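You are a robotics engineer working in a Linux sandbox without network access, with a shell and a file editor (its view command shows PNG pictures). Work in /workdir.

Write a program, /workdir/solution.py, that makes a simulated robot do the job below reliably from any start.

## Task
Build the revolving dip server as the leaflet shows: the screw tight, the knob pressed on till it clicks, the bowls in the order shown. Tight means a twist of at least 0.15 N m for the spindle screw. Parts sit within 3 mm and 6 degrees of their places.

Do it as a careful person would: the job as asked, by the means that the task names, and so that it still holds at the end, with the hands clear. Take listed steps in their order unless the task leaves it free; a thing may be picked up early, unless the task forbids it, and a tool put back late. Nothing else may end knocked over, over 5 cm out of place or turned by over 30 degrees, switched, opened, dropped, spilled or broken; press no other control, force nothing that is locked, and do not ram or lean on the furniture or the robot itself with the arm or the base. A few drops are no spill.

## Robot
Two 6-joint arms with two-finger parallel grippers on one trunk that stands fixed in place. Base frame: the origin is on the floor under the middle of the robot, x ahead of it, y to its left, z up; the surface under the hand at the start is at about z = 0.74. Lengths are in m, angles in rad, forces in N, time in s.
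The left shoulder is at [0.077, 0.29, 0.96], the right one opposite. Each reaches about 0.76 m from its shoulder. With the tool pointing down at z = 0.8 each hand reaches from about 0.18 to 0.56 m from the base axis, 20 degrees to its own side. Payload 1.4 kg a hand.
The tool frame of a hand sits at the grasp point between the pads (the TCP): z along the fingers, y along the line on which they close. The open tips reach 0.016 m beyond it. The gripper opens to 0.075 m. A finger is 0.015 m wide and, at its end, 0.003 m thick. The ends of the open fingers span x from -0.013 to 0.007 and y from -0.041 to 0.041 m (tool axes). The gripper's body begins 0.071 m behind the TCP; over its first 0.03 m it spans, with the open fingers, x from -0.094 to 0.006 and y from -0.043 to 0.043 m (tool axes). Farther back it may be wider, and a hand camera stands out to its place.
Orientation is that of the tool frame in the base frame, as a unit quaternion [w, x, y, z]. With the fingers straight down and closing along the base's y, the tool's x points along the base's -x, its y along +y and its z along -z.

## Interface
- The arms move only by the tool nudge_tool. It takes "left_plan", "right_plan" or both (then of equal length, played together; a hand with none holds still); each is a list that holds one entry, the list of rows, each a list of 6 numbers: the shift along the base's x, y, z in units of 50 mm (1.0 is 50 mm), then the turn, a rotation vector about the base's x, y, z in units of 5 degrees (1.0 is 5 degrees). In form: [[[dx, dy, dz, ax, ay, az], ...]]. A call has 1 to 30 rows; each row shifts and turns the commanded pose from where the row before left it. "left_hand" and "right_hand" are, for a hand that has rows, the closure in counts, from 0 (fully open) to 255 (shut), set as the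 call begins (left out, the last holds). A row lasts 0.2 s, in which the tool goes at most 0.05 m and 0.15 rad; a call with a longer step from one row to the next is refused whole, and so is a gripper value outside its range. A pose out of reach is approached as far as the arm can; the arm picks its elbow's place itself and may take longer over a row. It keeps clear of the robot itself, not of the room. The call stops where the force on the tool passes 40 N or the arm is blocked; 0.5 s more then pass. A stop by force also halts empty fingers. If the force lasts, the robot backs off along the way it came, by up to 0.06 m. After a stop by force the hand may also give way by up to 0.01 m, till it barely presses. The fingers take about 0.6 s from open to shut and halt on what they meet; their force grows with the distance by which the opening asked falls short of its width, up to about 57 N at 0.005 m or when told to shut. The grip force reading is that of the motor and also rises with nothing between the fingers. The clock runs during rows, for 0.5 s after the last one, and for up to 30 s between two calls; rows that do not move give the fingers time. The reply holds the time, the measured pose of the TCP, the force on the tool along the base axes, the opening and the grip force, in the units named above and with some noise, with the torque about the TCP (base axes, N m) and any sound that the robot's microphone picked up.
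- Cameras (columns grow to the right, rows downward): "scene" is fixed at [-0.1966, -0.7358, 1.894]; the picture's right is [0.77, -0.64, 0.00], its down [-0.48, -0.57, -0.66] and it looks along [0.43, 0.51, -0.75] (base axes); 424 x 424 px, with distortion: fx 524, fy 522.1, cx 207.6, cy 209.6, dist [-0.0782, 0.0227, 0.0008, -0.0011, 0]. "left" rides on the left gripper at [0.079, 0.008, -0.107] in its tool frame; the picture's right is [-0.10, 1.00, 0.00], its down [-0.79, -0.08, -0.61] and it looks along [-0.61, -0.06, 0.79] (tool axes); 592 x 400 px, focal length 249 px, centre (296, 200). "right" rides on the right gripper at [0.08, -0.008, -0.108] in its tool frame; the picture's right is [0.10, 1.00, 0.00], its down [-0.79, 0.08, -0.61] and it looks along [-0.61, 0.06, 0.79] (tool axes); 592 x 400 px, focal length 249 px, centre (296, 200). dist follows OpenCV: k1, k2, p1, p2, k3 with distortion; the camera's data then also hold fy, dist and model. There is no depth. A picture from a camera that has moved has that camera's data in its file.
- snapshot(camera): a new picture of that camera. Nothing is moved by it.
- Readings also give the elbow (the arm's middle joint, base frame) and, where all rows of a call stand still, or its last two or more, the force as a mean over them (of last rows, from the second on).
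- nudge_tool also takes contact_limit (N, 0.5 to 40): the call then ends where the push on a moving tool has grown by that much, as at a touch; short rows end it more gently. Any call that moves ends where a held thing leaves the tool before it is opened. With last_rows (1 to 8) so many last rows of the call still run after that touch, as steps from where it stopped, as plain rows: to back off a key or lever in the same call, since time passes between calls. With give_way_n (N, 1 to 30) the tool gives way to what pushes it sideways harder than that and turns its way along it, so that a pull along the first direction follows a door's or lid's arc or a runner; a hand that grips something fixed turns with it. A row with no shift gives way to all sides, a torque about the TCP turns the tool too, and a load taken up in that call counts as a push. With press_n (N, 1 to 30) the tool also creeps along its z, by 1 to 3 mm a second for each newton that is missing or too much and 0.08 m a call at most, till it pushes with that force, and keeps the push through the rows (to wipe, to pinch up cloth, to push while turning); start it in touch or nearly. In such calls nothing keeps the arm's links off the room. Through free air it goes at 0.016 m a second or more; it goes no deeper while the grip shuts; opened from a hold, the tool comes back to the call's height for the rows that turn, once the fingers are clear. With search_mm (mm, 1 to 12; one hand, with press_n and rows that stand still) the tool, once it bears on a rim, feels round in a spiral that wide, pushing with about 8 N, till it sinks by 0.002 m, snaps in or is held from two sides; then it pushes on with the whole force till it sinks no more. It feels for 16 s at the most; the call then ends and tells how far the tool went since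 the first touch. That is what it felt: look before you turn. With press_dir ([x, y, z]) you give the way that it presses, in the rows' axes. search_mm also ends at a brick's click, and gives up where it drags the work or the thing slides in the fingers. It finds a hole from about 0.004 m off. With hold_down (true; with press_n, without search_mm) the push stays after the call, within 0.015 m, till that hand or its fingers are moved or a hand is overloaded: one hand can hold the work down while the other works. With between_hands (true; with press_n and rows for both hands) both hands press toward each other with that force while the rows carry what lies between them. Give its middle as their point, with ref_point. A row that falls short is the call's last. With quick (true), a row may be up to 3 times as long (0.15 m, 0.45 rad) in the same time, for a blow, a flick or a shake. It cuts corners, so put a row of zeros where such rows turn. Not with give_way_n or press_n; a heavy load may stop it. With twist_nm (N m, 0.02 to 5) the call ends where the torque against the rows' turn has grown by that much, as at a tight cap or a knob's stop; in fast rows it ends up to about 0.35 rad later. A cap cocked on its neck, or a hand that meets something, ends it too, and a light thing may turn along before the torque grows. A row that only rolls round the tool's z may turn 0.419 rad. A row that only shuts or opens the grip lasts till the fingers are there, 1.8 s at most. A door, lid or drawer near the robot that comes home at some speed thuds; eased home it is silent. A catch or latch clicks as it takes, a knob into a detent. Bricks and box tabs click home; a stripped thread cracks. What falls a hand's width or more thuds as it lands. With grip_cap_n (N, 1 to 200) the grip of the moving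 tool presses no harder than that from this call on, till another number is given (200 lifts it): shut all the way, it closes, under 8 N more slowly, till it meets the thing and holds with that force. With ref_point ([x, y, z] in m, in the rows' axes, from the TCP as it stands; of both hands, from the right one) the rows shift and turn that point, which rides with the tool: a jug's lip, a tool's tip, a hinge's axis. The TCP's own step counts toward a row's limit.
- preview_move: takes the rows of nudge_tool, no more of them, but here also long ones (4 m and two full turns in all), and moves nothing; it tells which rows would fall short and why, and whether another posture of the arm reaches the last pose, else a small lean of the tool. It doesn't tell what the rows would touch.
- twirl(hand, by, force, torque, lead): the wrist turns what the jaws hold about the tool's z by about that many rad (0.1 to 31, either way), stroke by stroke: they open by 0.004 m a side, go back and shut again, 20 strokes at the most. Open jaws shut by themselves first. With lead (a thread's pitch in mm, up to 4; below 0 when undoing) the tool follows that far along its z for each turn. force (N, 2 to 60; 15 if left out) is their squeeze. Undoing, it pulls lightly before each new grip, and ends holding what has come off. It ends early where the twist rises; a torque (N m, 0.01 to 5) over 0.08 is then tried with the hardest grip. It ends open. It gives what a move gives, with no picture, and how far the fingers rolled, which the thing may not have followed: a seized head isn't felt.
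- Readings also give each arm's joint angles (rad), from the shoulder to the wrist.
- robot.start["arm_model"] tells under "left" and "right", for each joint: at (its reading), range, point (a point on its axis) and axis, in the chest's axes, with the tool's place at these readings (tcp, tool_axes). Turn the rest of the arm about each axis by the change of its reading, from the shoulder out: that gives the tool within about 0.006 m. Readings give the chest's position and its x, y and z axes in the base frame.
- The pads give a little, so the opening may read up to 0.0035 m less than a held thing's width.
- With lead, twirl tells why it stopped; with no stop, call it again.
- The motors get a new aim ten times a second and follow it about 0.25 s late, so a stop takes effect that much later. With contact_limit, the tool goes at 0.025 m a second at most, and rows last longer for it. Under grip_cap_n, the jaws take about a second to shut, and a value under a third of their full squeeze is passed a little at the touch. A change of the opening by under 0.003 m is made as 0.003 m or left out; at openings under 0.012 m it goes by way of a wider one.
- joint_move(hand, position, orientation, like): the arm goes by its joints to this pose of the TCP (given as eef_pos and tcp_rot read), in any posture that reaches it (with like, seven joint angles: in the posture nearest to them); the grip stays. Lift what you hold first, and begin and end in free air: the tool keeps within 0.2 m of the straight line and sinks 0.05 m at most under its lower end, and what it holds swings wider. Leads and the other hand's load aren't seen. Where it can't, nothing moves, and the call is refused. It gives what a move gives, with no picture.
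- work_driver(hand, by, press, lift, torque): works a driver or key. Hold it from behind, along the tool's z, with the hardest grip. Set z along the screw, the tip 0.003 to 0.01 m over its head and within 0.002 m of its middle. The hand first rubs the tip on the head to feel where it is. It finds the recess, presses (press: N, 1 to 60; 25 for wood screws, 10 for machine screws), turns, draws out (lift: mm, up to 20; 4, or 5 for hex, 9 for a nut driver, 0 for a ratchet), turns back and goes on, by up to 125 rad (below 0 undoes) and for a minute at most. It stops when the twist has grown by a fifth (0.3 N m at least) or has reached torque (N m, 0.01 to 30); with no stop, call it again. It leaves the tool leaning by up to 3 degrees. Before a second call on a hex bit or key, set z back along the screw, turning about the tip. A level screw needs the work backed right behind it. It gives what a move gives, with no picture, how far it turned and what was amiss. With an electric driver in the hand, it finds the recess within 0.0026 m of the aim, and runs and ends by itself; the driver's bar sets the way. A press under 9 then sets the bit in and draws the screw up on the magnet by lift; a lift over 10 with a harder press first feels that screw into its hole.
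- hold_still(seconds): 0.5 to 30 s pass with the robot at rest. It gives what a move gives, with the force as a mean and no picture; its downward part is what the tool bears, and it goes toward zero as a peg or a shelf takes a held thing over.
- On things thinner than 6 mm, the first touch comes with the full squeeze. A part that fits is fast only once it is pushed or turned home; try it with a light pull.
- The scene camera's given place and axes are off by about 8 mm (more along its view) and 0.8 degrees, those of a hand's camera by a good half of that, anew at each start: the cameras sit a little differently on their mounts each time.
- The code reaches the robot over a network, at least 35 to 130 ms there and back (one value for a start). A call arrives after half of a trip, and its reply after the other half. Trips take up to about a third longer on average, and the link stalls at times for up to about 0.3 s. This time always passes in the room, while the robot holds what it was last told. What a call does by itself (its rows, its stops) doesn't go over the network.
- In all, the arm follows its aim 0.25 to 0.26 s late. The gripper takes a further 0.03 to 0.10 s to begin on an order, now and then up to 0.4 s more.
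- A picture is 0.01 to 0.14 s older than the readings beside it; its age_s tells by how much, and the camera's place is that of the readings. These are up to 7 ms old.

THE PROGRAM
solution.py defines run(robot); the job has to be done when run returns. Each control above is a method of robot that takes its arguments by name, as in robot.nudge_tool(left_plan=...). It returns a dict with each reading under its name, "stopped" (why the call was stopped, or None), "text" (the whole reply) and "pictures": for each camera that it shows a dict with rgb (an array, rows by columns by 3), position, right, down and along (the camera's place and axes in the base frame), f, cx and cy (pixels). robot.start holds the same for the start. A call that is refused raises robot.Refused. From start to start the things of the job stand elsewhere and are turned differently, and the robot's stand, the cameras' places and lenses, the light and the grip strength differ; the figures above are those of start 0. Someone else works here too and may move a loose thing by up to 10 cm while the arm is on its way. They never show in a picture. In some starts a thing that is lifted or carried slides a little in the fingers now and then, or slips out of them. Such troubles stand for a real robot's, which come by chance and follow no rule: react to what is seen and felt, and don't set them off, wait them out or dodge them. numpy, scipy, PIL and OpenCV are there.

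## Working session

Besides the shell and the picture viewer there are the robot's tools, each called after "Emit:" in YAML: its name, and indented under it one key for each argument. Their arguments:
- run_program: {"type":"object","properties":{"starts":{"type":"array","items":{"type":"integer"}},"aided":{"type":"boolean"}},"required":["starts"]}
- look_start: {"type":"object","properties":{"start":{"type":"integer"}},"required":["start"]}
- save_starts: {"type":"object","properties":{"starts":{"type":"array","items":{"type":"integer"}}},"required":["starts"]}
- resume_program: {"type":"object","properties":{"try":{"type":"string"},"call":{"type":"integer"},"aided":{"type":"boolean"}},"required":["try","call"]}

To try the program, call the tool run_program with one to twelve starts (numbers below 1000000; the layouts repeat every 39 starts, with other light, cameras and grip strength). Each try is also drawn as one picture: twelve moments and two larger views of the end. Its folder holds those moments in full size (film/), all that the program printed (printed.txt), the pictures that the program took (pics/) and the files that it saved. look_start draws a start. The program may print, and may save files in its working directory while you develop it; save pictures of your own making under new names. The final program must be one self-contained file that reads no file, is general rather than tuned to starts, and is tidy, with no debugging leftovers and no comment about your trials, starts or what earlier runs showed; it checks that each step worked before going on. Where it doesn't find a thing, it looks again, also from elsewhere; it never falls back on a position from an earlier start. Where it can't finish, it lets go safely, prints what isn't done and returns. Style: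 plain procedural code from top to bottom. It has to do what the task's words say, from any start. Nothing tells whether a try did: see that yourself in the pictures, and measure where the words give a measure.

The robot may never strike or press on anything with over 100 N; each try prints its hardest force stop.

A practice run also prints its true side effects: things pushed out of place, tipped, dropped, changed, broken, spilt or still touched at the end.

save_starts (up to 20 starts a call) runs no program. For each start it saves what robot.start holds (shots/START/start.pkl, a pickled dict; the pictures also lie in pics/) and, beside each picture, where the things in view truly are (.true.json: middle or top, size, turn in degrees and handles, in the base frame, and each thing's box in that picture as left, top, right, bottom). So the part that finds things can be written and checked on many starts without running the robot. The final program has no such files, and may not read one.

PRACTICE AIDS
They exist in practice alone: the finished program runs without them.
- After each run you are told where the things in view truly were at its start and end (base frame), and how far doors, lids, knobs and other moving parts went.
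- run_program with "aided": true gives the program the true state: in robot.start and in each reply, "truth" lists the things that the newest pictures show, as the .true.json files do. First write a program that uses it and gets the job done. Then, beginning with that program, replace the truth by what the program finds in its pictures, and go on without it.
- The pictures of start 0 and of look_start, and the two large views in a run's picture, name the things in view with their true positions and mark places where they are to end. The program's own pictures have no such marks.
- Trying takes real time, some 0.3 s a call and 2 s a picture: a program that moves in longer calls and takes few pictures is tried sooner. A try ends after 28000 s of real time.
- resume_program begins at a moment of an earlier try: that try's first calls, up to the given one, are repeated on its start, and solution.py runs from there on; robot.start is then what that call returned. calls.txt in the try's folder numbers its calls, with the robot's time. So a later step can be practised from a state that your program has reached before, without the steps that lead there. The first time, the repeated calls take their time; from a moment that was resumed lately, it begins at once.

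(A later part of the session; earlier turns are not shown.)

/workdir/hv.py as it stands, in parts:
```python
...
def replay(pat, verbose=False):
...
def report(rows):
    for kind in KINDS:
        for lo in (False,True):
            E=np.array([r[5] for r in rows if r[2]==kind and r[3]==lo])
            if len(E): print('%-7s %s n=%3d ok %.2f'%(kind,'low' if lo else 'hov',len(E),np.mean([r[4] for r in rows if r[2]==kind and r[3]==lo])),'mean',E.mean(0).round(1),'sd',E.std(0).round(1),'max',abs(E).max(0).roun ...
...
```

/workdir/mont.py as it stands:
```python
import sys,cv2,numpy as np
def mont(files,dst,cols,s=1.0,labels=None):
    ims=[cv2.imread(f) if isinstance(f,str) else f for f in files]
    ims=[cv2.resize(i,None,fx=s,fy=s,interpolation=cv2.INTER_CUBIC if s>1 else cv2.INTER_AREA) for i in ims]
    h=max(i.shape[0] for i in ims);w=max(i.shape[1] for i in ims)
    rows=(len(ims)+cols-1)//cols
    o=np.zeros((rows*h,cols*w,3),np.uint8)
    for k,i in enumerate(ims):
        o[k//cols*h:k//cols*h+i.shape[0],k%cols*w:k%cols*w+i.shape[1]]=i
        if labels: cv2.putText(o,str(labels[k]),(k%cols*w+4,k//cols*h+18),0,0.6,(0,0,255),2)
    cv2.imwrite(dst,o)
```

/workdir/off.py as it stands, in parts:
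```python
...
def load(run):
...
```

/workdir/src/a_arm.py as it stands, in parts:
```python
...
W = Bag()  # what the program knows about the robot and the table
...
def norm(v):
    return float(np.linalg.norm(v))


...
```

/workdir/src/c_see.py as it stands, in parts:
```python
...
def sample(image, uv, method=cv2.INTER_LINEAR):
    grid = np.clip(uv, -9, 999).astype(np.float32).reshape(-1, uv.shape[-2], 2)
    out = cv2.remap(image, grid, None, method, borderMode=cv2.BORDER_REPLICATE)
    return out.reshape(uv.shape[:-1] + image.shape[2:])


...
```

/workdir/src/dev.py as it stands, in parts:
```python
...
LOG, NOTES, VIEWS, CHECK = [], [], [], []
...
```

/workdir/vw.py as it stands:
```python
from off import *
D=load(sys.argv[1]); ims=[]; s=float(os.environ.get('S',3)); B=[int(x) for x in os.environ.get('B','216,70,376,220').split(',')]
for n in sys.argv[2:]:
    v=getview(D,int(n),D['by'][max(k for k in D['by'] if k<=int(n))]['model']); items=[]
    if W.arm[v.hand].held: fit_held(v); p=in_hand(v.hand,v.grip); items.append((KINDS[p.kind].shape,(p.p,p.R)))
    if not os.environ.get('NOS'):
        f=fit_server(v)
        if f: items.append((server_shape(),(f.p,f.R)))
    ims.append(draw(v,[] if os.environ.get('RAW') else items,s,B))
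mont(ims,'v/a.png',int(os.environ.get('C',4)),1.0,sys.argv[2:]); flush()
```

```bash
cd /workdir && sed -n '316,340p;454,480p' runs/021_start34/notes.txt | grep -v "stock\|spare\|approach" | cut -c1-170; S=5 B=246,110,346,210 python3 vw.py 021_start34 479 486 489 493 615 619 622 626
```

```text
[467] move screw right 34.1 [ 0.445 -0.431  0.752] [-38.  50. -60. -30.] None
[472]    refind 0.94 27 [0.4 1.5 0.2] [ 79. 144.]
[472]    refind screw err [8.7 1.1 0.6] tilt 79 79 z [0.744, 0.765]
[476]    shut right [ 419.9 -410.   765.1] F [-0.5, 0.0, 0.7] w 0.0117 gf 21.7000
[476]    grasp [-1.   0.3  0.7]
[479]    held 0.82 9 [0.5 0.1 0.3] [-0.02  -0.023 -0.01 ] [1.1 1.  0.9]
[479]    lifted screw err [7.4 1.2 0.8] tilt 79 79 z [0.764, 0.785]
[484]    held 0.91 10 [ 0.2 -0.6 -1.1] [-0.014 -0.025  0.   ] [0.9 0.7 1.8]
[484]    server 0.84 286 [ 0.1  0.3 -1.5] [-0.004  0.    -0.003] [0.1 0.1 0.1]
[489]    held 0.73 8 [ 0.2 -1.  -0.8] [-0.018 -0.023 -0.001] [0.9 0.7 1.8]
[489]    server 0.87 291 [ 0.2 -0.  -1.5] [-0.003  0.002  0.   ] [0.1 0.1 0.1]
[489]    hover screw err [8.  1.7 4. ] tilt 1 0 z [0.813, 0.839] believed [ 0.   0.4 15.5] true [-0.1 -0.2 11.5]
[491]    lowered right [446.    2.2 841.8] F [3.0, -0.2, 5.6] w 0.0119 gf 24.1000
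[493]    held 0.58 7 [-0.5  0.5  0.1] [-0.01  -0.009 -0.001] [0.8 0.9 1.8]
[493]    server 0.89 297 [ 0.4  0.9 -1.8] [-0.003 -0.003 -0.   ] [0.1 0.1 0.1]
[493]    lowered screw err [7.5 2.1 4.4] tilt 0 1 z [0.803, 0.829] believed [-0.7  0.1  6.2] true [ 0.  -0.1  1.8]
[603] move screw right 1.7 [ 0.363 -0.167  0.74 ] [75. 15. 30. 15.] None
[608]    refind 0.87 23 [-0.8 -0.5  0.1] [  0. -26.]
[608]    refind screw err [ 8.  -0.1  0.1] tilt 0 0 z [0.74, 0.766]
[612]    shut right [ 361.  -169.5  774.4] F [-0.4, -1.1, 0.8] w 0.0121 gf 20.7000
[612]    grasp [-0.5 -0.3 -1.9]
[615]    held 0.91 21 [ 0.3 -0.4  0.1] [-0.006 -0.032  0.003] [0.3 0.9 1.1]
[615]    lifted screw err [ 8.9 -0.2  0.2] tilt 1 1 z [0.756, 0.782]
[619]    held 0.96 22 [ 0.4 -0.2 -0. ] [ 0.022 -0.033 -0.002] [0.7 0.5 1.1]
[619]    server 0.85 267 [-1.1 -0.8 -2. ] [-0.002  0.001  0.002] [0.1 0.1 0.1]
[622]    held 0.52 12 [-0.9 -0.7 -0.2] [-0.057  0.053 -0.004] [0.8 0.5 1.1]
[622]    server 0.87 274 [ 0.3  0.3 -1.8] [-0.001  0.001  0.   ] [0.1 0.1 0.1]
[622]    hover screw err [5.9 0.3 0.7] tilt 3 2 z [0.816, 0.843] believed [ 0.2 -0.9 16.5] true [ 1.1 -0.4 15.8]
[624]    lowered right [416.7 -33.3 838.3] F [0.7, -0.2, 4.8] w 0.0121 gf 21.8000
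[626]    held 0.00 0 [0. 0. 0.] [0. 0. 0.] [1.2 1.2 2. ]
[626]    server 0.87 270 [ 0.5  0.5 -1.8] [0. 0. 0.] [0.1 0.1 0.1]
[626]    lowered screw err [ 5.7 -0.3  1. ] tilt 0 2 z [0.803, 0.829] believed [-1.5 -2.   2.8] true [ 0.2 -0.5  1.8]
[630]    server 0.86 276 [ 0.2 -0.4 -1.2] [ 0.     0.001 -0.   ] [0.1 0.1 0.1]
[630]    sits 0.68 17 0.03 [0.4 0.3 0.9] [-0.003  0.009  0.001]
[630]    released screw err [ 5.7 -0.3  1. ] tilt 0 2 z [0.803, 0.829]
[630] ===== 10 tighten t=904
[635]    server 0.81 262 [-1.3 -0.6 -1.9] [-0.002  0.005 -0.   ] [0.1 0.1 0.1]
[0]    held 0.82 9 [0.5 0.1 0.3] [-0.02  -0.023 -0.01 ] [1.1 1.  0.9]
[0]    server 0.00 0 [0. 0. 0.] [0. 0. 0.] [3. 3. 3.]
[0]    held 0.91 10 [ 0.2 -0.6 -1.1] [-0.014 -0.025  0.   ] [0.9 0.7 1.8]
[0]    server 0.84 286 [ 0.1  0.3 -1.5] [-0.004  0.    -0.003] [0.1 0.1 0.1]
[0]    held 0.73 8 [ 0.2 -1.  -0.8] [-0.018 -0.023 -0.001] [0.9 0.7 1.8]
[0]    server 0.87 291 [ 0.2 -0.  -1.5] [-0.003  0.002  0.   ] [0.1 0.1 0.1]
[0]    held 0.58 7 [-0.5  0.5  0.1] [-0.01  -0.009 -0.001] [0.8 0.9 1.8]
[0]    server 0.89 297 [ 0.4  0.9 -1.8] [-0.003 -0.003 -0.   ] [0.1 0.1 0.1]
[0]    held 0.91 21 [ 0.3 -0.4  0.1] [-0.006 -0.032  0.003] [0.3 0.9 1.1]
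[0]    server 0.85 58 [-2.1 -1.9 -1.7] [-0.004  0.004  0.01 ] [1.4 1.4 0.7]
[0]    held 0.96 22 [ 0.4 -0.2 -0. ] [ 0.022 -0.033 -0.002] [0.7 0.5 1.1]
[0]    server 0.85 267 [-1.1 -0.8 -2. ] [-0.002  0.001  0.002] [0.1 0.1 0.1]
[0]    held 0.52 12 [-0.9 -0.7 -0.2] [-0.057  0.053 -0.004] [0.8 0.5 1.1]
[0]    server 0.87 274 [ 0.3  0.3 -1.8] [-0.001  0.001  0.   ] [0.1 0.1 0.1]
[0]    held 0.38 9 [ 0.2 -1.6  0. ] [-0.027  0.045 -0.002] [0.8 0.6 1.2]
[0]    server 0.87 270 [ 0.5  0.5 -1.8] [0. 0. 0.] [0.1 0.1 0.1]
```

View /workdir/v/a.png

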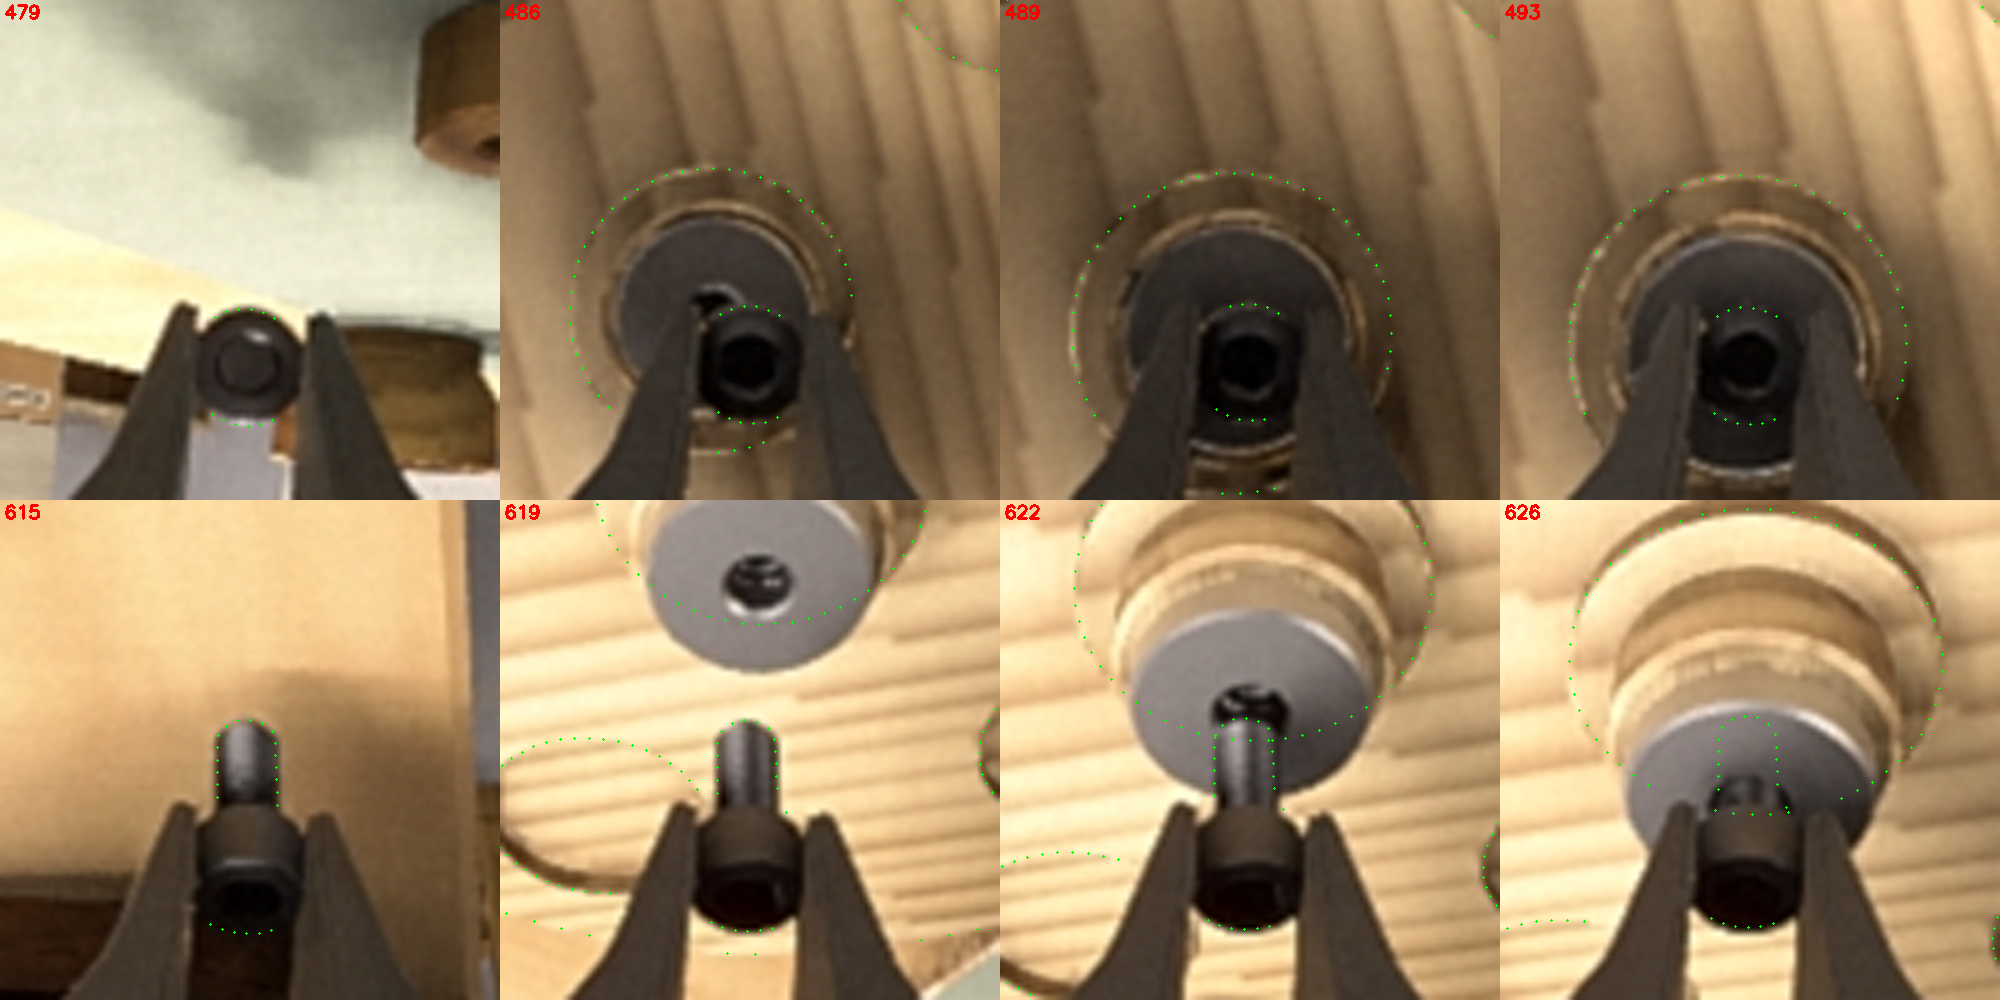

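```bash
cd /workdir && cp -r src src_bak_c6 && cat > hv2.py <<'EOF'
import hv, off
from off import *
G=[1.0]; ANCH=[False]
def find_edges(image, uv, normal, polarity, reach):
    s = np.arange(-reach - 1, reach + 1.01, 0.5)
    line = sample(image, uv[:, None] + s[:, None] * normal[:, None], cv2.INTER_CUBIC)
    lin=np.maximum(line,0.02)**(2*G[0])
    mid=np.maximum(line.mean(1,keepdims=True),0.02)
    step = (lin[:, 2:] - lin[:, :-2])/(2*G[0]*mid**(2*G[0]-1))
    strength = np.linalg.norm(step, axis=2) * (step.sum(2) * polarity[:, None] >= 0)
    s, row = s[1:-1], np.arange(len(uv))
    k = np.argmax((strength * np.exp(-0.5 * (s / reach) ** 2))[:, 1:-1], 1) + 1
    a, b, c = strength[row, k - 1], strength[row, k], strength[row, k + 1]
    return s[k] + 0.5 * np.clip(0.5 * (a - c) / np.minimum(a - 2 * b + c, -1e-9), -1, 1), b
off.find_edges=find_edges
_fh=off.fit_held
def fh(v,sunk=False):
    h=W.arm[v.hand].held
    if ANCH[0]: h.p,h.R=h.first
    return _fh(v,sunk)
hv.fit_held=fh
for g,a in ((.5,True),(1,False),(1,True),(2,True)):
    G[0]=g; ANCH[0]=a; print('gamma',g,'anchor',a); hv.report([r for r in hv.replay('02[01]*') if not r[3]]); NOTES.clear()
EOF
python3 hv2.py
```

```text
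gamma 0.5 anchor True
glide   hov n= 51 ok 1.00 mean [-0.7  0.   1.1] sd [0.8 0.6 0.9] max [2.2 1.3 2.8]
bush    hov n=  6 ok 1.00 mean [ 0.4  0.5 -1.8] sd [0.9 0.5 0.8] max [1.5 1.2 3.1]
washer  hov n= 19 ok 1.00 mean [-1.  -0.5  2.2] sd [2.1 0.6 1.6] max [4.2 1.5 4.6]
screw   hov n= 17 ok 0.00 mean [1.8 0.  5.8] sd [1.1 0.5 1. ] max [2.8 1.  6.8]
bowl    hov n= 25 ok 1.00 mean [-1.3  0.   1.1] sd [1.1 0.4 0.7] max [3.9 0.9 2.3]
gamma 1 anchor False
glide   hov n= 51 ok 1.00 mean [-0.5 -0.   1. ] sd [1.  0.6 1.2] max [2.5 1.3 3.8]
bush    hov n=  6 ok 1.00 mean [-1.5  0.6  0.5] sd [1.1 0.4 1.7] max [2.9 1.2 3. ]
washer  hov n= 19 ok 1.00 mean [-1.2 -0.5  2.3] sd [1.5 0.4 0.9] max [3.9 1.3 4. ]
screw   hov n= 17 ok 0.00 mean [1.8 0.  5.7] sd [1.2 0.5 0.9] max [2.9 1.  6.7]
bowl    hov n= 25 ok 1.00 mean [ 0.1 -0.1  0.6] sd [1.5 0.5 0.7] max [2.5 1.4 1.8]
gamma 1 anchor True
glide   hov n= 50 ok 1.00 mean [-0.3 -0.   0.6] sd [0.7 0.6 0.6] max [1.6 1.3 1.8]
bush    hov n=  6 ok 1.00 mean [-0.6  0.6 -0.8] sd [0.7 0.4 0.6] max [2.3 1.2 1.6]
washer  hov n= 19 ok 1.00 mean [-1.1 -0.5  2.2] sd [2.1 0.5 1.7] max [4.4 1.4 4.8]
screw   hov n= 17 ok 0.00 mean [1.8 0.  5.7] sd [1.1 0.5 1. ] max [2.9 1.  6.7]
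bowl    hov n= 25 ok 1.00 mean [-1.3 -0.2  1.2] sd [1.2 0.5 0.7] max [3.8 1.2 2.4]
gamma 2 anchor True
glide   hov n= 50 ok 1.00 mean [ 0.2 -0.1  0. ] sd [0.7 0.5 0.6] max [1.3 1.2 1.6]
bush    hov n=  6 ok 1.00 mean [-1.8  0.7  0.6] sd [0.7 0.4 0.6] max [3.3 1.2 1.4]
washer  hov n= 19 ok 1.00 mean [-1.2 -0.6  2.2] sd [2.3 0.4 1.8] max [4.8 1.5 4.9]
screw   hov n= 17 ok 0.00 mean [1.8 0.1 5.6] sd [1.2 0.5 0.9] max [2.9 0.9 6.7]
bowl    hov n= 25 ok 1.00 mean [-1.6 -0.3  1.4] sd [1.1 0.6 0.6] max [3.8 1.5 2.4]
```

```bash
cd /workdir && python3 - <<'EOF'
s=open('hv2.py').read()
s=s[:s.index('for g,a in')]+'''
G[0]=1; ANCH[0]=True
for r in hv.replay(sys.argv[1]):
    if r[2] in sys.argv[2:]: print(r[0],r[1],r[2],'low'*r[3],r[4],r[5].round(1),'tilt %.0f'%r[6])
'''
open('hv3.py','w').write(s)
EOF
python3 hv3.py '0[12][019]*' washer bowl | awk 'NR%1==0' | cut -c1-80
```

```text
019_start22 489 washer  True [0.9 0.8 1.2] tilt 22
019_start22 492 washer low True [-0.7  0.7  1.2] tilt 22
019_start22 727 bowl  True [-0.4  0.8 -0.7] tilt 37
019_start22 730 bowl low True [ 1.1 -0.8 -0.1] tilt 37
019_start22 795 bowl  True [-3.1  0.5  2.8] tilt 19
019_start22 798 bowl  True [-2.8  0.3  1.9] tilt 19
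019_start22 801 bowl low True [-4.3 -1.   3.2] tilt 19
019_start22 827 bowl  True [-2.5  0.5  0. ] tilt 27
019_start22 831 bowl low True [-1.4  0.4  0.5] tilt 27
019_start22 854 bowl  True [-2.7 -0.   5.1] tilt 14
019_start22 857 bowl low True [-1.4  0.1  2.7] tilt 14
019_start22 882 bowl  True [-2.8 -0.3  3.1] tilt 11
019_start22 885 bowl low True [-0.8  0.6  1.7] tilt 11
019_start22 976 bowl  True [-1.9 -0.5  5.6] tilt 4
019_start22 979 bowl low True [-1.9 -0.8  3. ] tilt 4
019_start22 1047 bowl  True [-1.7 -0.   5.5] tilt 5
019_start22 1051 bowl low True [-1.6 -0.5  3.3] tilt 5
019_start22 1122 bowl  True [-1.5 -0.5  4.5] tilt -0
019_start22 1125 bowl low True [-2.1 -0.5  3.5] tilt -0
019_start22 1198 bowl  True [-1.5 -0.3  4.4] tilt 1
019_start22 1201 bowl low True [-1.4 -0.3  3.3] tilt 1
021_start3 462 washer  True [ 0.9 -0.2  1.2] tilt 13
021_start3 465 washer  True [1.  0.3 1.3] tilt 13
021_start3 468 washer low True [-0.3  0.   1.1] tilt 13
021_start3 474 washer  True [ 0.6 -0.2  1.3] tilt 13
021_start3 477 washer low True [-0.3 -0.3  1.3] tilt 13
021_start3 483 washer  True [-0.1 -0.3  1.1] tilt 13
021_start3 486 washer  True [ 0.1 -0.5  1.4] tilt 13
021_start3 489 washer low True [ 0.2 -0.7  1.1] tilt 13
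021_start3 495 washer  True [ 0.5 -0.6  0.9] tilt 14
021_start3 498 washer low True [-0.6 -0.1  0.8] tilt 14
021_start3 502 washer  True [ 0.5 -0.7  1.1] tilt 15
021_start3 506 washer  True [0.4 0.2 0.7] tilt 16
021_start3 509 washer low True [-0.2 -0.5  0.8] tilt 16
021_start3 514 washer  True [-0.2  0.2  0.8] tilt 15
021_start3 517 washer low True [-0.   0.1  1.2] tilt 15
021_start3 521 washer  True [-0.2 -0.8  0.6] tilt 15
021_start3 524 washer low True [-0.4 -0.8  1.4] tilt 15
021_start3 528 washer  True [-0.1 -0.4  1. ] tilt 14
021_start3 531 washer low True [-1.4 -0.   1.6] tilt 14
021_start3 557 washer  True [-4.4 -1.   4.1] tilt 18
021_start3 560 washer low True [-4.4 -0.9  4.2] tilt 18
021_start3 566 washer  True [-4.4 -1.   4.8] tilt 18
021_start3 569 washer low True [-4.1 -0.9  4.5] tilt 18
021_start3 575 washer  True [-3.2 -0.7  4.5] tilt 16
021_start3 580 washer  True [-3.8 -1.4  3.8] tilt 18
021_start3 583 washer low True [-3.9 -1.3  4.3] tilt 18
021_start3 589 washer  True [-3.5 -0.6  4.6] tilt 17
021_start3 594 washer  True [-3.6 -0.6  4.2] tilt 17
021_start3 597 washer  True [-3.5 -1.4  4.3] tilt 17
021_start3 600 washer low True [-4.4 -1.   4.3] tilt 17
021_start34 460 washer  True [ 2.5 -0.1  0.2] tilt 17
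021_start34 463 washer low True [1.9 0.2 0. ] tilt 16
021_start34 851 bowl  True [-1.6  0.4  0.2] tilt 36
021_start34 855 bowl low True [-1.2 -0.   0.1] tilt 36
021_start34 878 bowl  True [-0.8  0.5 -0.1] tilt 25
021_start34 881 bowl  True [-1.1  0.3 -0.4] tilt 25
021_start34 885 bowl low True [-1.7  1.1 -0.5] tilt 26
021_start34 912 bowl  True [-0.9  0.5  1. ] tilt 39
021_start34 915 bowl  True [-1.2  0.6  1.7] tilt 41
021_start34 919 bowl low True [-2.6 -1.   2.4] tilt 42
021_start34 923 bowl  True [0.  0.1 1.8] tilt 42
021_start34 926 bowl  True [-1.2  0.   2.4] tilt 39
021_start34 930 bowl low True [-3.1 -0.6  2.3] tilt 40
021_start34 957 bowl  True [-2.1  0.   0.8] tilt 46
021_start34 961 bowl low True [ 0.1 -2.3  0.6] tilt 46
021_start34 965 bowl  True [-0.1 -0.3  1.2] tilt 46
021_start34 970 bowl  True [ 0.3 -1.1  1. ] tilt 44
021_start34 974 bowl low True [-0.8 -2.3  0.2] tilt 44
021_start34 978 bowl  True [ 1.  -0.2  0.7] tilt 43
021_start34 981 bowl  True [ 0.  -0.9  0.6] tilt 42
021_start34 985 bowl low True [-0.7 -0.8  0.4] tilt 44
021_start34 990 bowl  True [ 1.2 -1.2  0.1] tilt 42
021_start34 993 bowl  True [-2.2 -0.8  1.4] tilt 42
021_start34 997 bowl low True [ 0.2 -0.8  0.5] tilt 42
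021_start34 1001 bowl  True [-3.   0.   2.1] tilt 42
021_start34 1004 bowl  True [-2.8 -0.7  1.4] tilt 41
021_start34 1007 bowl  True [-2.4  0.1  1.5] tilt 41
021_start34 1011 bowl low True [-0.6 -2.6  0.7] tilt 42
021_start34 1015 bowl  True [-2.9 -1.   1.7] tilt 41
021_start34 1018 bowl  True [-3.8 -0.6  1.6] tilt 39
021_start34 1022 bowl low True [-2.3 -0.3  2.6] tilt 39
021_start34 1093 bowl  True [-1.2  0.1  0.8] tilt 30
021_start34 1097 bowl low True [-0.4  0.3  1.1] tilt 31
021_start34 1102 bowl  True [-1.4  0.4  1.7] tilt 31
021_start34 1106 bowl low True [-0.7 -0.4  1.4] tilt 31
021_start34 1112 bowl  True [-2.2 -0.6  1.8] tilt 29
021_start34 1117 bowl  True [-1.9 -0.2  1.6] tilt 26
021_start34 1120 bowl  True [-1.4 -0.1  1.6] tilt 26
021_start34 1124 bowl low True [ 0.1 -0.5  2.2] tilt 26
021_start34 1129 bowl  True [-2.2 -0.   1.2] tilt 26
021_start34 1133 bowl low True [-1.8  0.5  1.6] tilt 27
```

```bash
cd /workdir && awk -F'[][]' '$2>=440 && $2<=562' runs/021_start3/notes.txt | grep -v "approach\|  server\|spare\|wood\|stock" | awk -F'[][]' '$2<=470 || $2>=530' | cut -c1-160;  S=4 B=236,90,356,215 python3 vw.py 021_start3 454 465 468 544 551 557 560 600 >/dev/null
```

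```text
[441]    released top err [-3.4 -0.9 -1.1] tilt 0 0 z [0.775, 0.806]
[441] ===== 8 washer t=593
[441] move washer right 1.9 [ 0.246 -0.174  0.755] [75. 15. 60. 15.] None
[447]    refind 0.88 49 [ 0.6  1.6 -1.3] [ 0. 59.]
[447]    refind washer err [-6.   1.2 -0.8] tilt 0 0 z [0.755, 0.764]
[450]    shut right [ 245.7 -176.6  772.2] F [-0.7, -0.3, 0.9] w 0.0289 gf 22.6000
[450]    grasp [-1.8 -0.2 -1.3]
[453]    held 0.60 30 [-0.1 -0.  -0.1] [0.005 0.002 0.   ] [0.3 0.9 0.8]
[453]    lifted washer err [-5.2  0.4 -0.8] tilt 1 1 z [0.772, 0.782]
[457]    held 0.71 36 [-0.3 -1.1  0.6] [ 0.027 -0.011 -0.001] [0.5 0.8 0.8]
[462]    held 0.80 41 [-0.3 -0.2  0.1] [-0.    -0.002 -0.   ] [0.4 0.8 0.8]
[462]    hover washer err [-6.4 -0.5 -0.3] tilt 2 0 z [0.807, 0.817] believed [-0.6 -1.5  4. ] true [-1.1 -2.   4.4]
[465]    held 0.80 41 [-0.1 -0.2  0.2] [0.001 0.002 0.001] [0.4 0.8 0.8]
[465]    hover washer err [-6.8 -0.4 -0.1] tilt 2 0 z [0.812, 0.822] believed [-0.1  0.6  9.3] true [-0.1 -0.1  9.4]
[466]    lowered right [360.8  90.2 823.4] F [1.2, 1.6, 5.3] w 0.0289 gf 22.4000
[468]    held 0.80 40 [-0.1 -0.   0.1] [-0.001  0.003  0.   ] [0.4 0.8 0.8]
[468]    lowered washer err [-6.3 -0.3 -0.5] tilt 2 1 z [0.806, 0.816] believed [-0.5  0.3  3.2] true [-0.1  1.   3.7]
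[531]    held 0.78 39 [-0.3  0.1 -0.1] [-0.002  0.    -0.001] [0.5 0.8 0.8]
[531]    lowered washer err [-8.1 -1.9  1. ] tilt 0 0 z [0.806, 0.816] believed [-1.8 -3.1  5.1] true [-0.1 -0.1  4.1]
[532] NOT IN washer
[538] move washer right 1.8 [ 0.426 -0.119  0.749] [30. 15. 30. 15.] None
[543]    refind 0.94 60 [-2.3 -1.1  4.1] [ 0. 32.]
[543]    refind washer err [-10.7  -2.4   4.6] tilt 0 0 z [0.749, 0.758]
[546]    shut right [ 421.  -121.7  771.5] F [0.9, -0.2, 0.5] w 0.0289 gf 22.6000
[546]    grasp [-0.5 -0.  -1.8]
[549]    held 0.62 31 [ 0.   0.7 -0.3] [-0.01   0.011  0.   ] [0.8 0.5 0.8]
[549]    lifted washer err [-9.5 -2.5  5.3] tilt 2 3 z [0.758, 0.769]
[553]    held 0.78 40 [ 1.2 -0.1 -1. ] [ 0.002  0.034 -0.   ] [0.8 0.5 0.8]
[557]    held 0.88 44 [ 0.3  0.3 -0.1] [ 0.011  0.006 -0.   ] [0.8 0.5 0.7]
[557]    hover washer err [-8.7 -2.3  1.8] tilt 4 1 z [0.806, 0.817] believed [0.3 0.3 6. ] true [2.9 3.1 4.2]
[558]    lowered right [357.9  89.3 828.3] F [0.8, 1.0, 6.8] w 0.0289 gf 22.4000
[560]    held 0.86 43 [-0.1  0.4 -0.3] [ 0.009 -0.001 -0.   ] [0.8 0.5 0.7]
[560]    lowered washer err [-8.4 -1.8  1.1] tilt 4 2 z [0.806, 0.817] believed [0.6 0.7 5.8] true [2.9 3.  4.7]
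```

View /workdir/v/a.png

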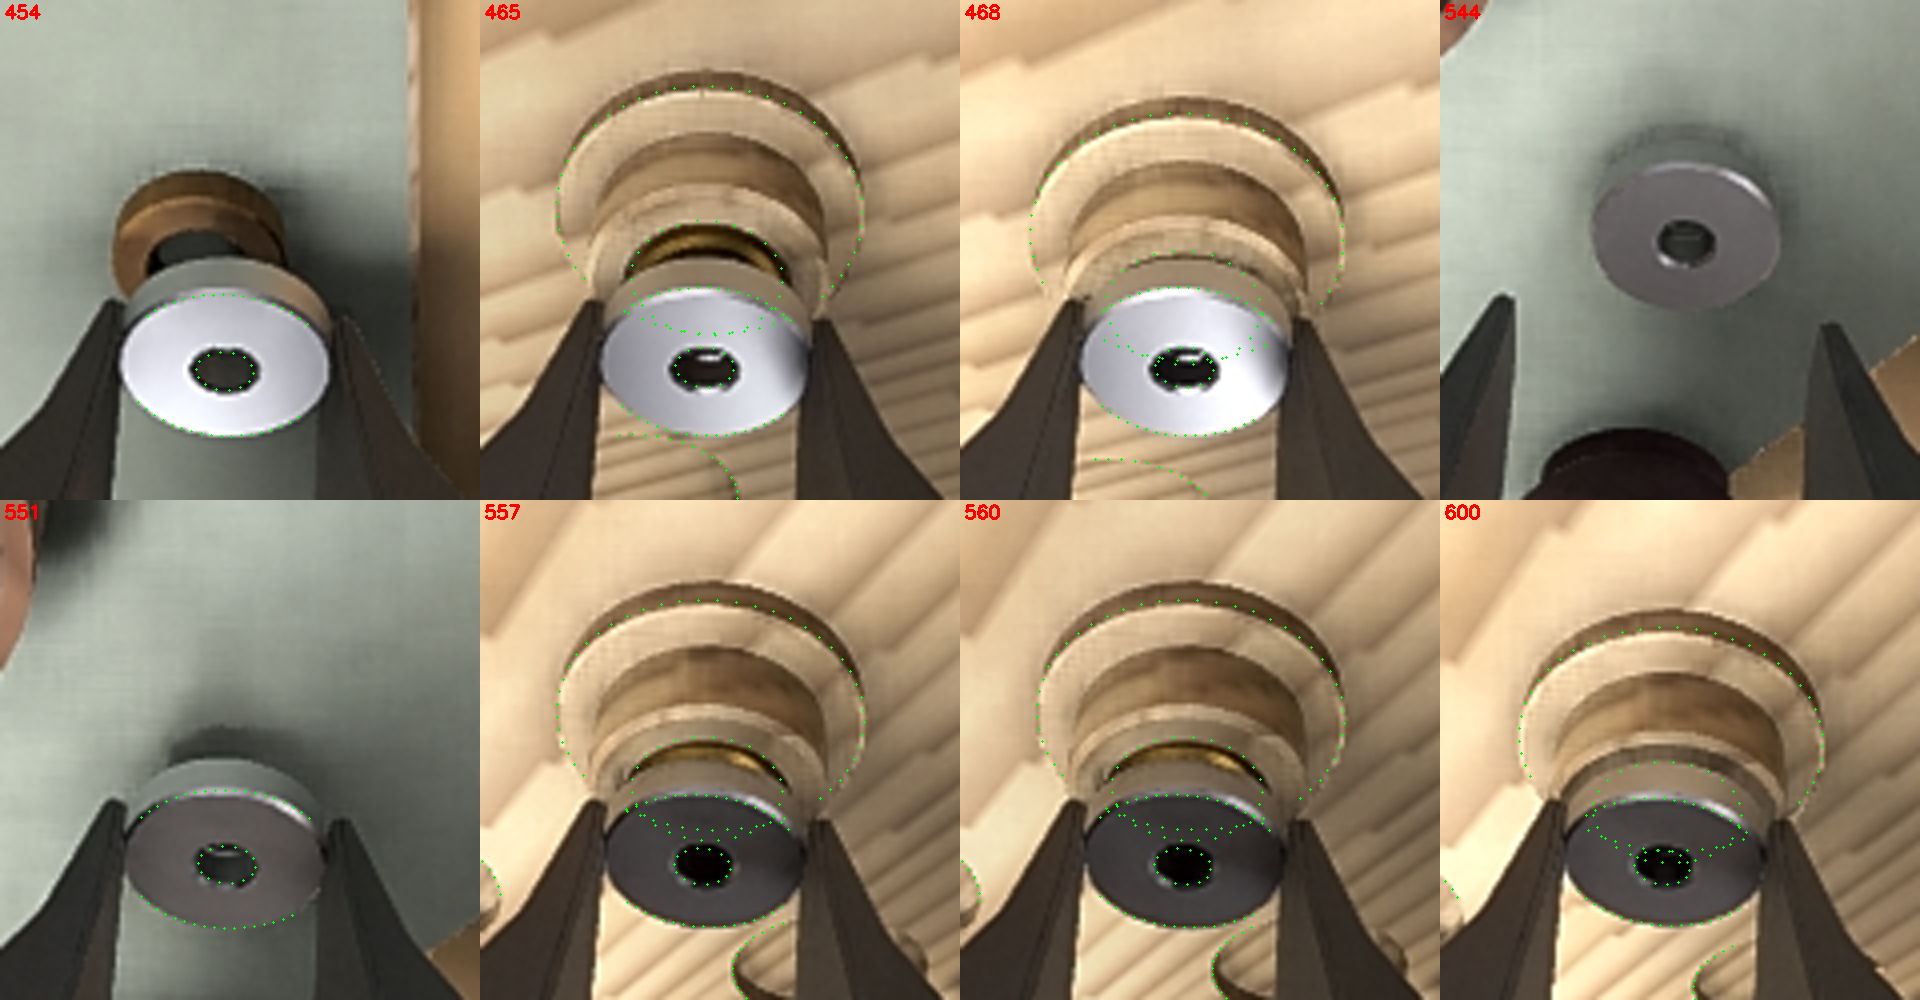

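```bash
cd /workdir && grep -v "approach\|  server\|spare\|wood\|stock" runs/021_start3/notes.txt | awk -F'[][]' '$2>=600' | cut -c1-210 | head -40; echo; grep -v "approach\|  server\|wood" runs/021_start13/notes.txt | awk -F'[][]' '$2<=210' | cut -c1-330 | grep -v "held\|hover\|lowered\|lifted\|shut\|grasp\|released\|sits"
```

```text
[600]    held 0.80 40 [ 0.8  0.2 -0.6] [-0.014  0.021  0.001] [0.8 0.5 0.7]
[600]    lowered washer err [-6.  -0.6 -0.5] tilt 1 3 z [0.805, 0.815] believed [-0.2 -0.1  2.3] true [-0.2  1.1  2.8]
[604]    sits 0.83 53 0.63 [0.1 0.1 1.6] [ 0.021 -0.003 -0.   ]
[604]    released washer err [-6.  -0.6 -0.5] tilt 0 3 z [0.805, 0.814]
[604] ===== 9 screw t=816
[604] move screw right 32.5 [ 0.232 -0.292  0.752] [42. 20. 90. 20.] [ 0.425 -0.142  0.752]
[609]    refind 0.77 39 [ 0.5 -0.1  0.8] [79. 43.]
[609]    refind screw err [-7.6 -0.9  1.1] tilt 79 79 z [0.744, 0.765]
[610]    shut right [ 249.5 -281.2  792.7] F [0.2, 1.1, 0.9] w 0.0278 gf 0.0000
[610] NOT TAKEN [ 3.4 -0.7 24.5] 0.0278
[612] move screw right 33.8 [ 0.233 -0.292  0.753] [-47.  20.  90.  20.] [ 0.447 -0.12   0.752]
[617]    refind 0.75 42 [ 0.9 -0.3 -0.5] [79. 42.]
[617]    refind screw err [-6.8 -1.2  0.7] tilt 79 79 z [0.744, 0.765]
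[618]    shut right [ 240.3 -282.   789. ] F [-0.5, 0.2, 0.9] w 0.0396 gf 0.2000
[618] NOT TAKEN [-0.6 -0.4 22. ] 0.0396
[620] move screw left 40.6 [ 0.234 -0.293  0.752] [-48.  40. -30.  40.] [0.352 0.304 0.752]
[627] move screw right 43.9 [ 0.234 -0.293  0.752] [42. 20. 90. 20.] [ 0.425 -0.142  0.752]
[634]    refind 0.77 39 [-0.6  0.3  0.6] [79. 42.]
[634]    refind screw err [-7.4 -0.9  1.3] tilt 79 79 z [0.744, 0.765]
[635]    shut right [ 249.1 -281.2  791.6] F [-1.0, 0.4, 0.7] w 0.0259 gf 0.1000
[635] NOT TAKEN [ 2.7 -0.6 23.3] 0.0259
[637] move screw right 45.6 [ 0.233 -0.293  0.753] [-48.  20.  90.  20.] [ 0.447 -0.12   0.752]
[642]    refind 0.79 46 [ 0.7 -0.1 -0.8] [79. 42.]
[642]    refind screw err [-6.7 -1.   0.5] tilt 79 79 z [0.744, 0.765]
[643]    shut right [ 242.  -281.4  790. ] F [-0.1, -0.3, 1.1] w 0.0400 gf 0.1000
[643] NOT TAKEN [ 1.1  0.  23.1] 0.0400
[645] move screw left 52.5 [ 0.234 -0.293  0.752] [-48.  40. -30.  40.] [0.352 0.304 0.752]
[652] move screw right 55.9 [ 0.234 -0.293  0.752] [42. 20. 90. 20.] [ 0.425 -0.142  0.752]
[659]    refind 0.77 38 [-0.8 -0.   0.9] [79. 42.]
[659]    refind screw err [-7.5 -1.1  1.4] tilt 79 79 z [0.744, 0.765]
[660]    shut right [ 246.8 -281.2  792.4] F [-1.4, 0.0, -0.5] w 0.0263 gf 0.0000
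[660] NOT TAKEN [ 0.4 -0.5 24. ] 0.0263
[662] move screw right 57.6 [ 0.233 -0.293  0.753] [-48.  20.  90.  20.] [ 0.447 -0.12   0.752]
[667]    refind 0.70 37 [ 1.1 -0.1 -0.7] [79. 42.]
[667]    refind screw err [-6.4 -1.2  0.6] tilt 79 79 z [0.744, 0.765]
[668]    shut right [ 246.2 -281.2  791.1] F [1.0, -0.4, 1.8] w 0.0403 gf 0.1000
[668] NOT TAKEN [ 5.1  0.4 24.1] 0.0403
[670] move screw left 64.3 [ 0.234 -0.293  0.752] [-48.  40. -30.  40.] [0.352 0.304 0.752]
[677] move screw right 67.9 [ 0.234 -0.293  0.752] [42. 20. 90. 20.] [ 0.425 -0.142  0.752]
[684]    refind 0.76 38 [-1.   0.3  0.8] [79. 42.]

[90] same base [-0.5  0.3 -0.3]
[90]   spare screw 0.50 [ 0.476 -0.649  0.743] True
[90]   spare washer 0.40 [ 0.609 -0.246  0.746] False
[90]   spare washer 0.37 [0.573 0.073 0.746] False
[90]   spare washer 0.40 [ 0.586 -0.034  0.746] False
[90]   spare screw 0.40 [0.76  0.011 0.743] True
[90]   spare washer 0.39 [ 0.581 -0.015  0.746] False
[90]   spare washer 0.36 [ 0.611 -0.245  0.746] False
[90]   spare glide 0.36 [ 0.582 -0.06   0.751] True
[90] stock [('screw', ([ 0.348, -0.36 ,  0.752]), 'lies'), ('glide', ([0.227, 0.309, 0.749]), ''), ('bowl', ([ 0.458, -0.254,  0.75 ]), ''), ('bowl', ([ 0.492, -0.342,  0.751]), ''), ('glide', ([0.259, 0.131, 0.749]), ''), ('bowl', ([ 0.491, -0.431,  0.751]), ''), ('glide', ([0.227, 0.251, 0.749]), ''), ('bowl', ([ 0.307, -0.291
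[90] drag [ 0.4388 -0.0502  0.74  ] [0.3838 0.0048 0.74  ] 0.0758 0.0000
[103] dragged [0.3849 0.0051 0.74  ] [0.3838 0.0048 0.74  ]
[108] ===== 0 glide t=181
[108] move glide left 1.3 [0.259 0.131 0.749] [-60.  15. -30.  15.] None
[114]    refind 0.73 60 [ 2.8 -3.7  0. ] [   0. -113.]
[114]    refind glide err [-13.2  -1.2   0.4] tilt 0 0 z [0.749, 0.77]
[144] ===== 1 glide t=229
[144] move glide left 0.1 [0.26  0.174 0.749] [-45.   0. -30.   0.] None
[149]    refind 0.46 44 [ 1.3 -0.4 -0.7] [  0. 121.]
[149]    refind glide NONE
[149] SEARCH glide
[189]   spare screw 0.49 [ 0.501 -0.648  0.743] True
[189]   spare washer 0.44 [ 0.607 -0.203  0.746] False
[189]   spare washer 0.43 [0.588 0.002 0.74 ] False
[189]   spare washer 0.41 [ 0.588 -0.033  0.74 ] False
[189]   spare washer 0.40 [0.576 0.074 0.74 ] False
[189]   spare washer 0.38 [ 0.617 -0.236  0.74 ] False
[189]   spare washer 0.37 [ 0.597 -0.122  0.746] False
[189]   spare glide 0.32 [0.67  0.086 0.751] True
[189]   spare washer 0.30 [ 0.6   -0.16   0.747] False
[189] stock [('screw', ([ 0.348, -0.36 ,  0.752]), 'lies'), ('glide', ([0.226, 0.309, 0.749]), ''), ('bowl', ([ 0.492, -0.341,  0.751]), ''), ('bowl', ([ 0.458, -0.254,  0.75 ]), ''), ('bowl', ([ 0.491, -0.431,  0.751]), ''), ('glide', ([0.226, 0.251, 0.749]), ''), ('washer', ([ 0.243, -0.304,  0.755]), ''), ('bowl', ([ 0.306, -
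[192]    refind 0.25 7 [9.9 6.5 0.2] [ 90. 120.]
[195]    refind 0.19 7 [-6.5  3.6  0.2] [90. 21.]
[198]    refind 0.26 10 [-14.2   7.1  -0.4] [90.  5.]
[198] move glide left 0.4 [0.26  0.174 0.749] [-75.   0. -30.   0.] None
[204]    refind 0.40 18 [5.2 4.2 0.2] [90. 17.]
[204]    refind glide NONE
[204] SEARCH glide
```

```bash
cd /workdir && grep -h "\] !" runs/021_start3/notes.txt | cut -c1-260 | head -12; python3 - <<'EOF'
from off import *
D=load('021_start3')
for L in D['log']:
    if L['n'] in (606,607,608,610,611):
        r=L['r']; rows=np.array(L['args'].get('right_plan',[[]])[0])
        print(L['n'],np.round(r['right_eef_pos'],3),np.round(r['right_joint angles'],2),np.round(r['right_elbow'],3),len(rows),L['extra'])
        if L['n']==610: print((rows*[50,50,50,5,5,5]).round(1))
EOF
```

```text
[610] ! None ["right hand out of reach, approached as far as the arm can: row 4 (row 4: the arm would meet the robot's body; short by 0.004 m and 0.017 rad)"]
[618] ! None ["right hand out of reach, approached as far as the arm can: row 4 (row 4: the arm would meet the robot's body; short by 0.004 m and 0.017 rad)"]
[624] ! None ["left hand out of reach, approached as far as the arm can: row 7 (row 7: the arm would meet the robot's body; short by 0.026 m and 0.0 rad)"]
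[626] ! None ["left hand out of reach, approached as far as the arm can: row 7 (row 7: the arm would meet the robot's body; short by 0.034 m and 0.0 rad)"]
[635] ! None ["right hand out of reach, approached as far as the arm can: row 4 (row 4: the arm would meet the robot's body; short by 0.005 m and 0.017 rad)"]
[643] ! None ["right hand out of reach, approached as far as the arm can: row 4 (row 4: the arm would meet the robot's body; short by 0.004 m and 0.017 rad)"]
[649] ! None ["left hand out of reach, approached as far as the arm can: row 7 (row 7: the arm would meet the robot's body; short by 0.03 m and 0.0 rad)"]
[651] ! None ["left hand out of reach, approached as far as the arm can: row 7 (row 7: the arm would meet the robot's body; short by 0.034 m and 0.0 rad)"]
[660] ! None ["right hand out of reach, approached as far as the arm can: row 4 (row 4: the arm would meet the robot's body; short by 0.004 m and 0.017 rad)"]
[668] ! None ["right hand out of reach, approached as far as the arm can: row 4 (row 4: the arm would meet the robot's body; short by 0.004 m and 0.017 rad)"]
[674] ! None ["left hand out of reach, approached as far as the arm can: row 7 (row 7: the arm would meet the robot's body; short by 0.028 m and 0.0 rad)"]
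[676] ! None ["left hand out of reach, approached as far as the arm can: row 7 (row 7: the arm would meet the robot's body; short by 0.035 m and 0.0 rad)"]
606 [ 0.256 -0.278  0.822] [ 0.07 -0.28  0.    2.74  0.34  1.35 -0.68] [ 0.007 -0.304  1.214] 20 []
607 [ 0.255 -0.276  0.8  ] [ 0.06 -0.19  0.    2.79  0.2   1.34 -0.68] [ 0.03  -0.302  1.219] 6 []
608 [ 0.255 -0.276  0.8  ] [ 0.06 -0.19  0.    2.79  0.2   1.34 -0.68] [ 0.03  -0.302  1.219] 1 []
610 [ 0.258 -0.277  0.799] [ 0.05 -0.18  0.    2.79  0.18  1.33 -0.68] [ 0.033 -0.301  1.22 ] 6 ["right hand out of reach, approached as far as the arm can: row 4 (row 4: the arm would meet the robot's body; short by 0.004 m and 0.017 rad)"]
[[ 4.1  0.2  1.1  1.2 -0.5 -0.6]
 [ 0.   0.   0.   0.   0.   0. ]
 [-1.6 -0.  -4.3 -0.5 -0.   0.3]
 [-1.7 -0.1 -4.2 -0.5 -0.   0.3]
 [-1.5 -0.1 -3.5 -0.4 -0.   0.2]
 [ 0.   0.   0.   0.   0.   0. ]]
611 [ 0.258 -0.277  0.799] [ 0.05 -0.18  0.    2.79  0.18  1.33 -0.68] [ 0.033 -0.301  1.22 ] 2 []
```

```bash
cd /workdir && NOS=1 RAW=1 S=3 B=196,30,396,200 python3 vw.py 021_start13 114 149 192 195 198 204 >/dev/null; ls runs/021_start13/film | head -3
```

```text
00_0s.png
01_51s.png
02_91s.png
```

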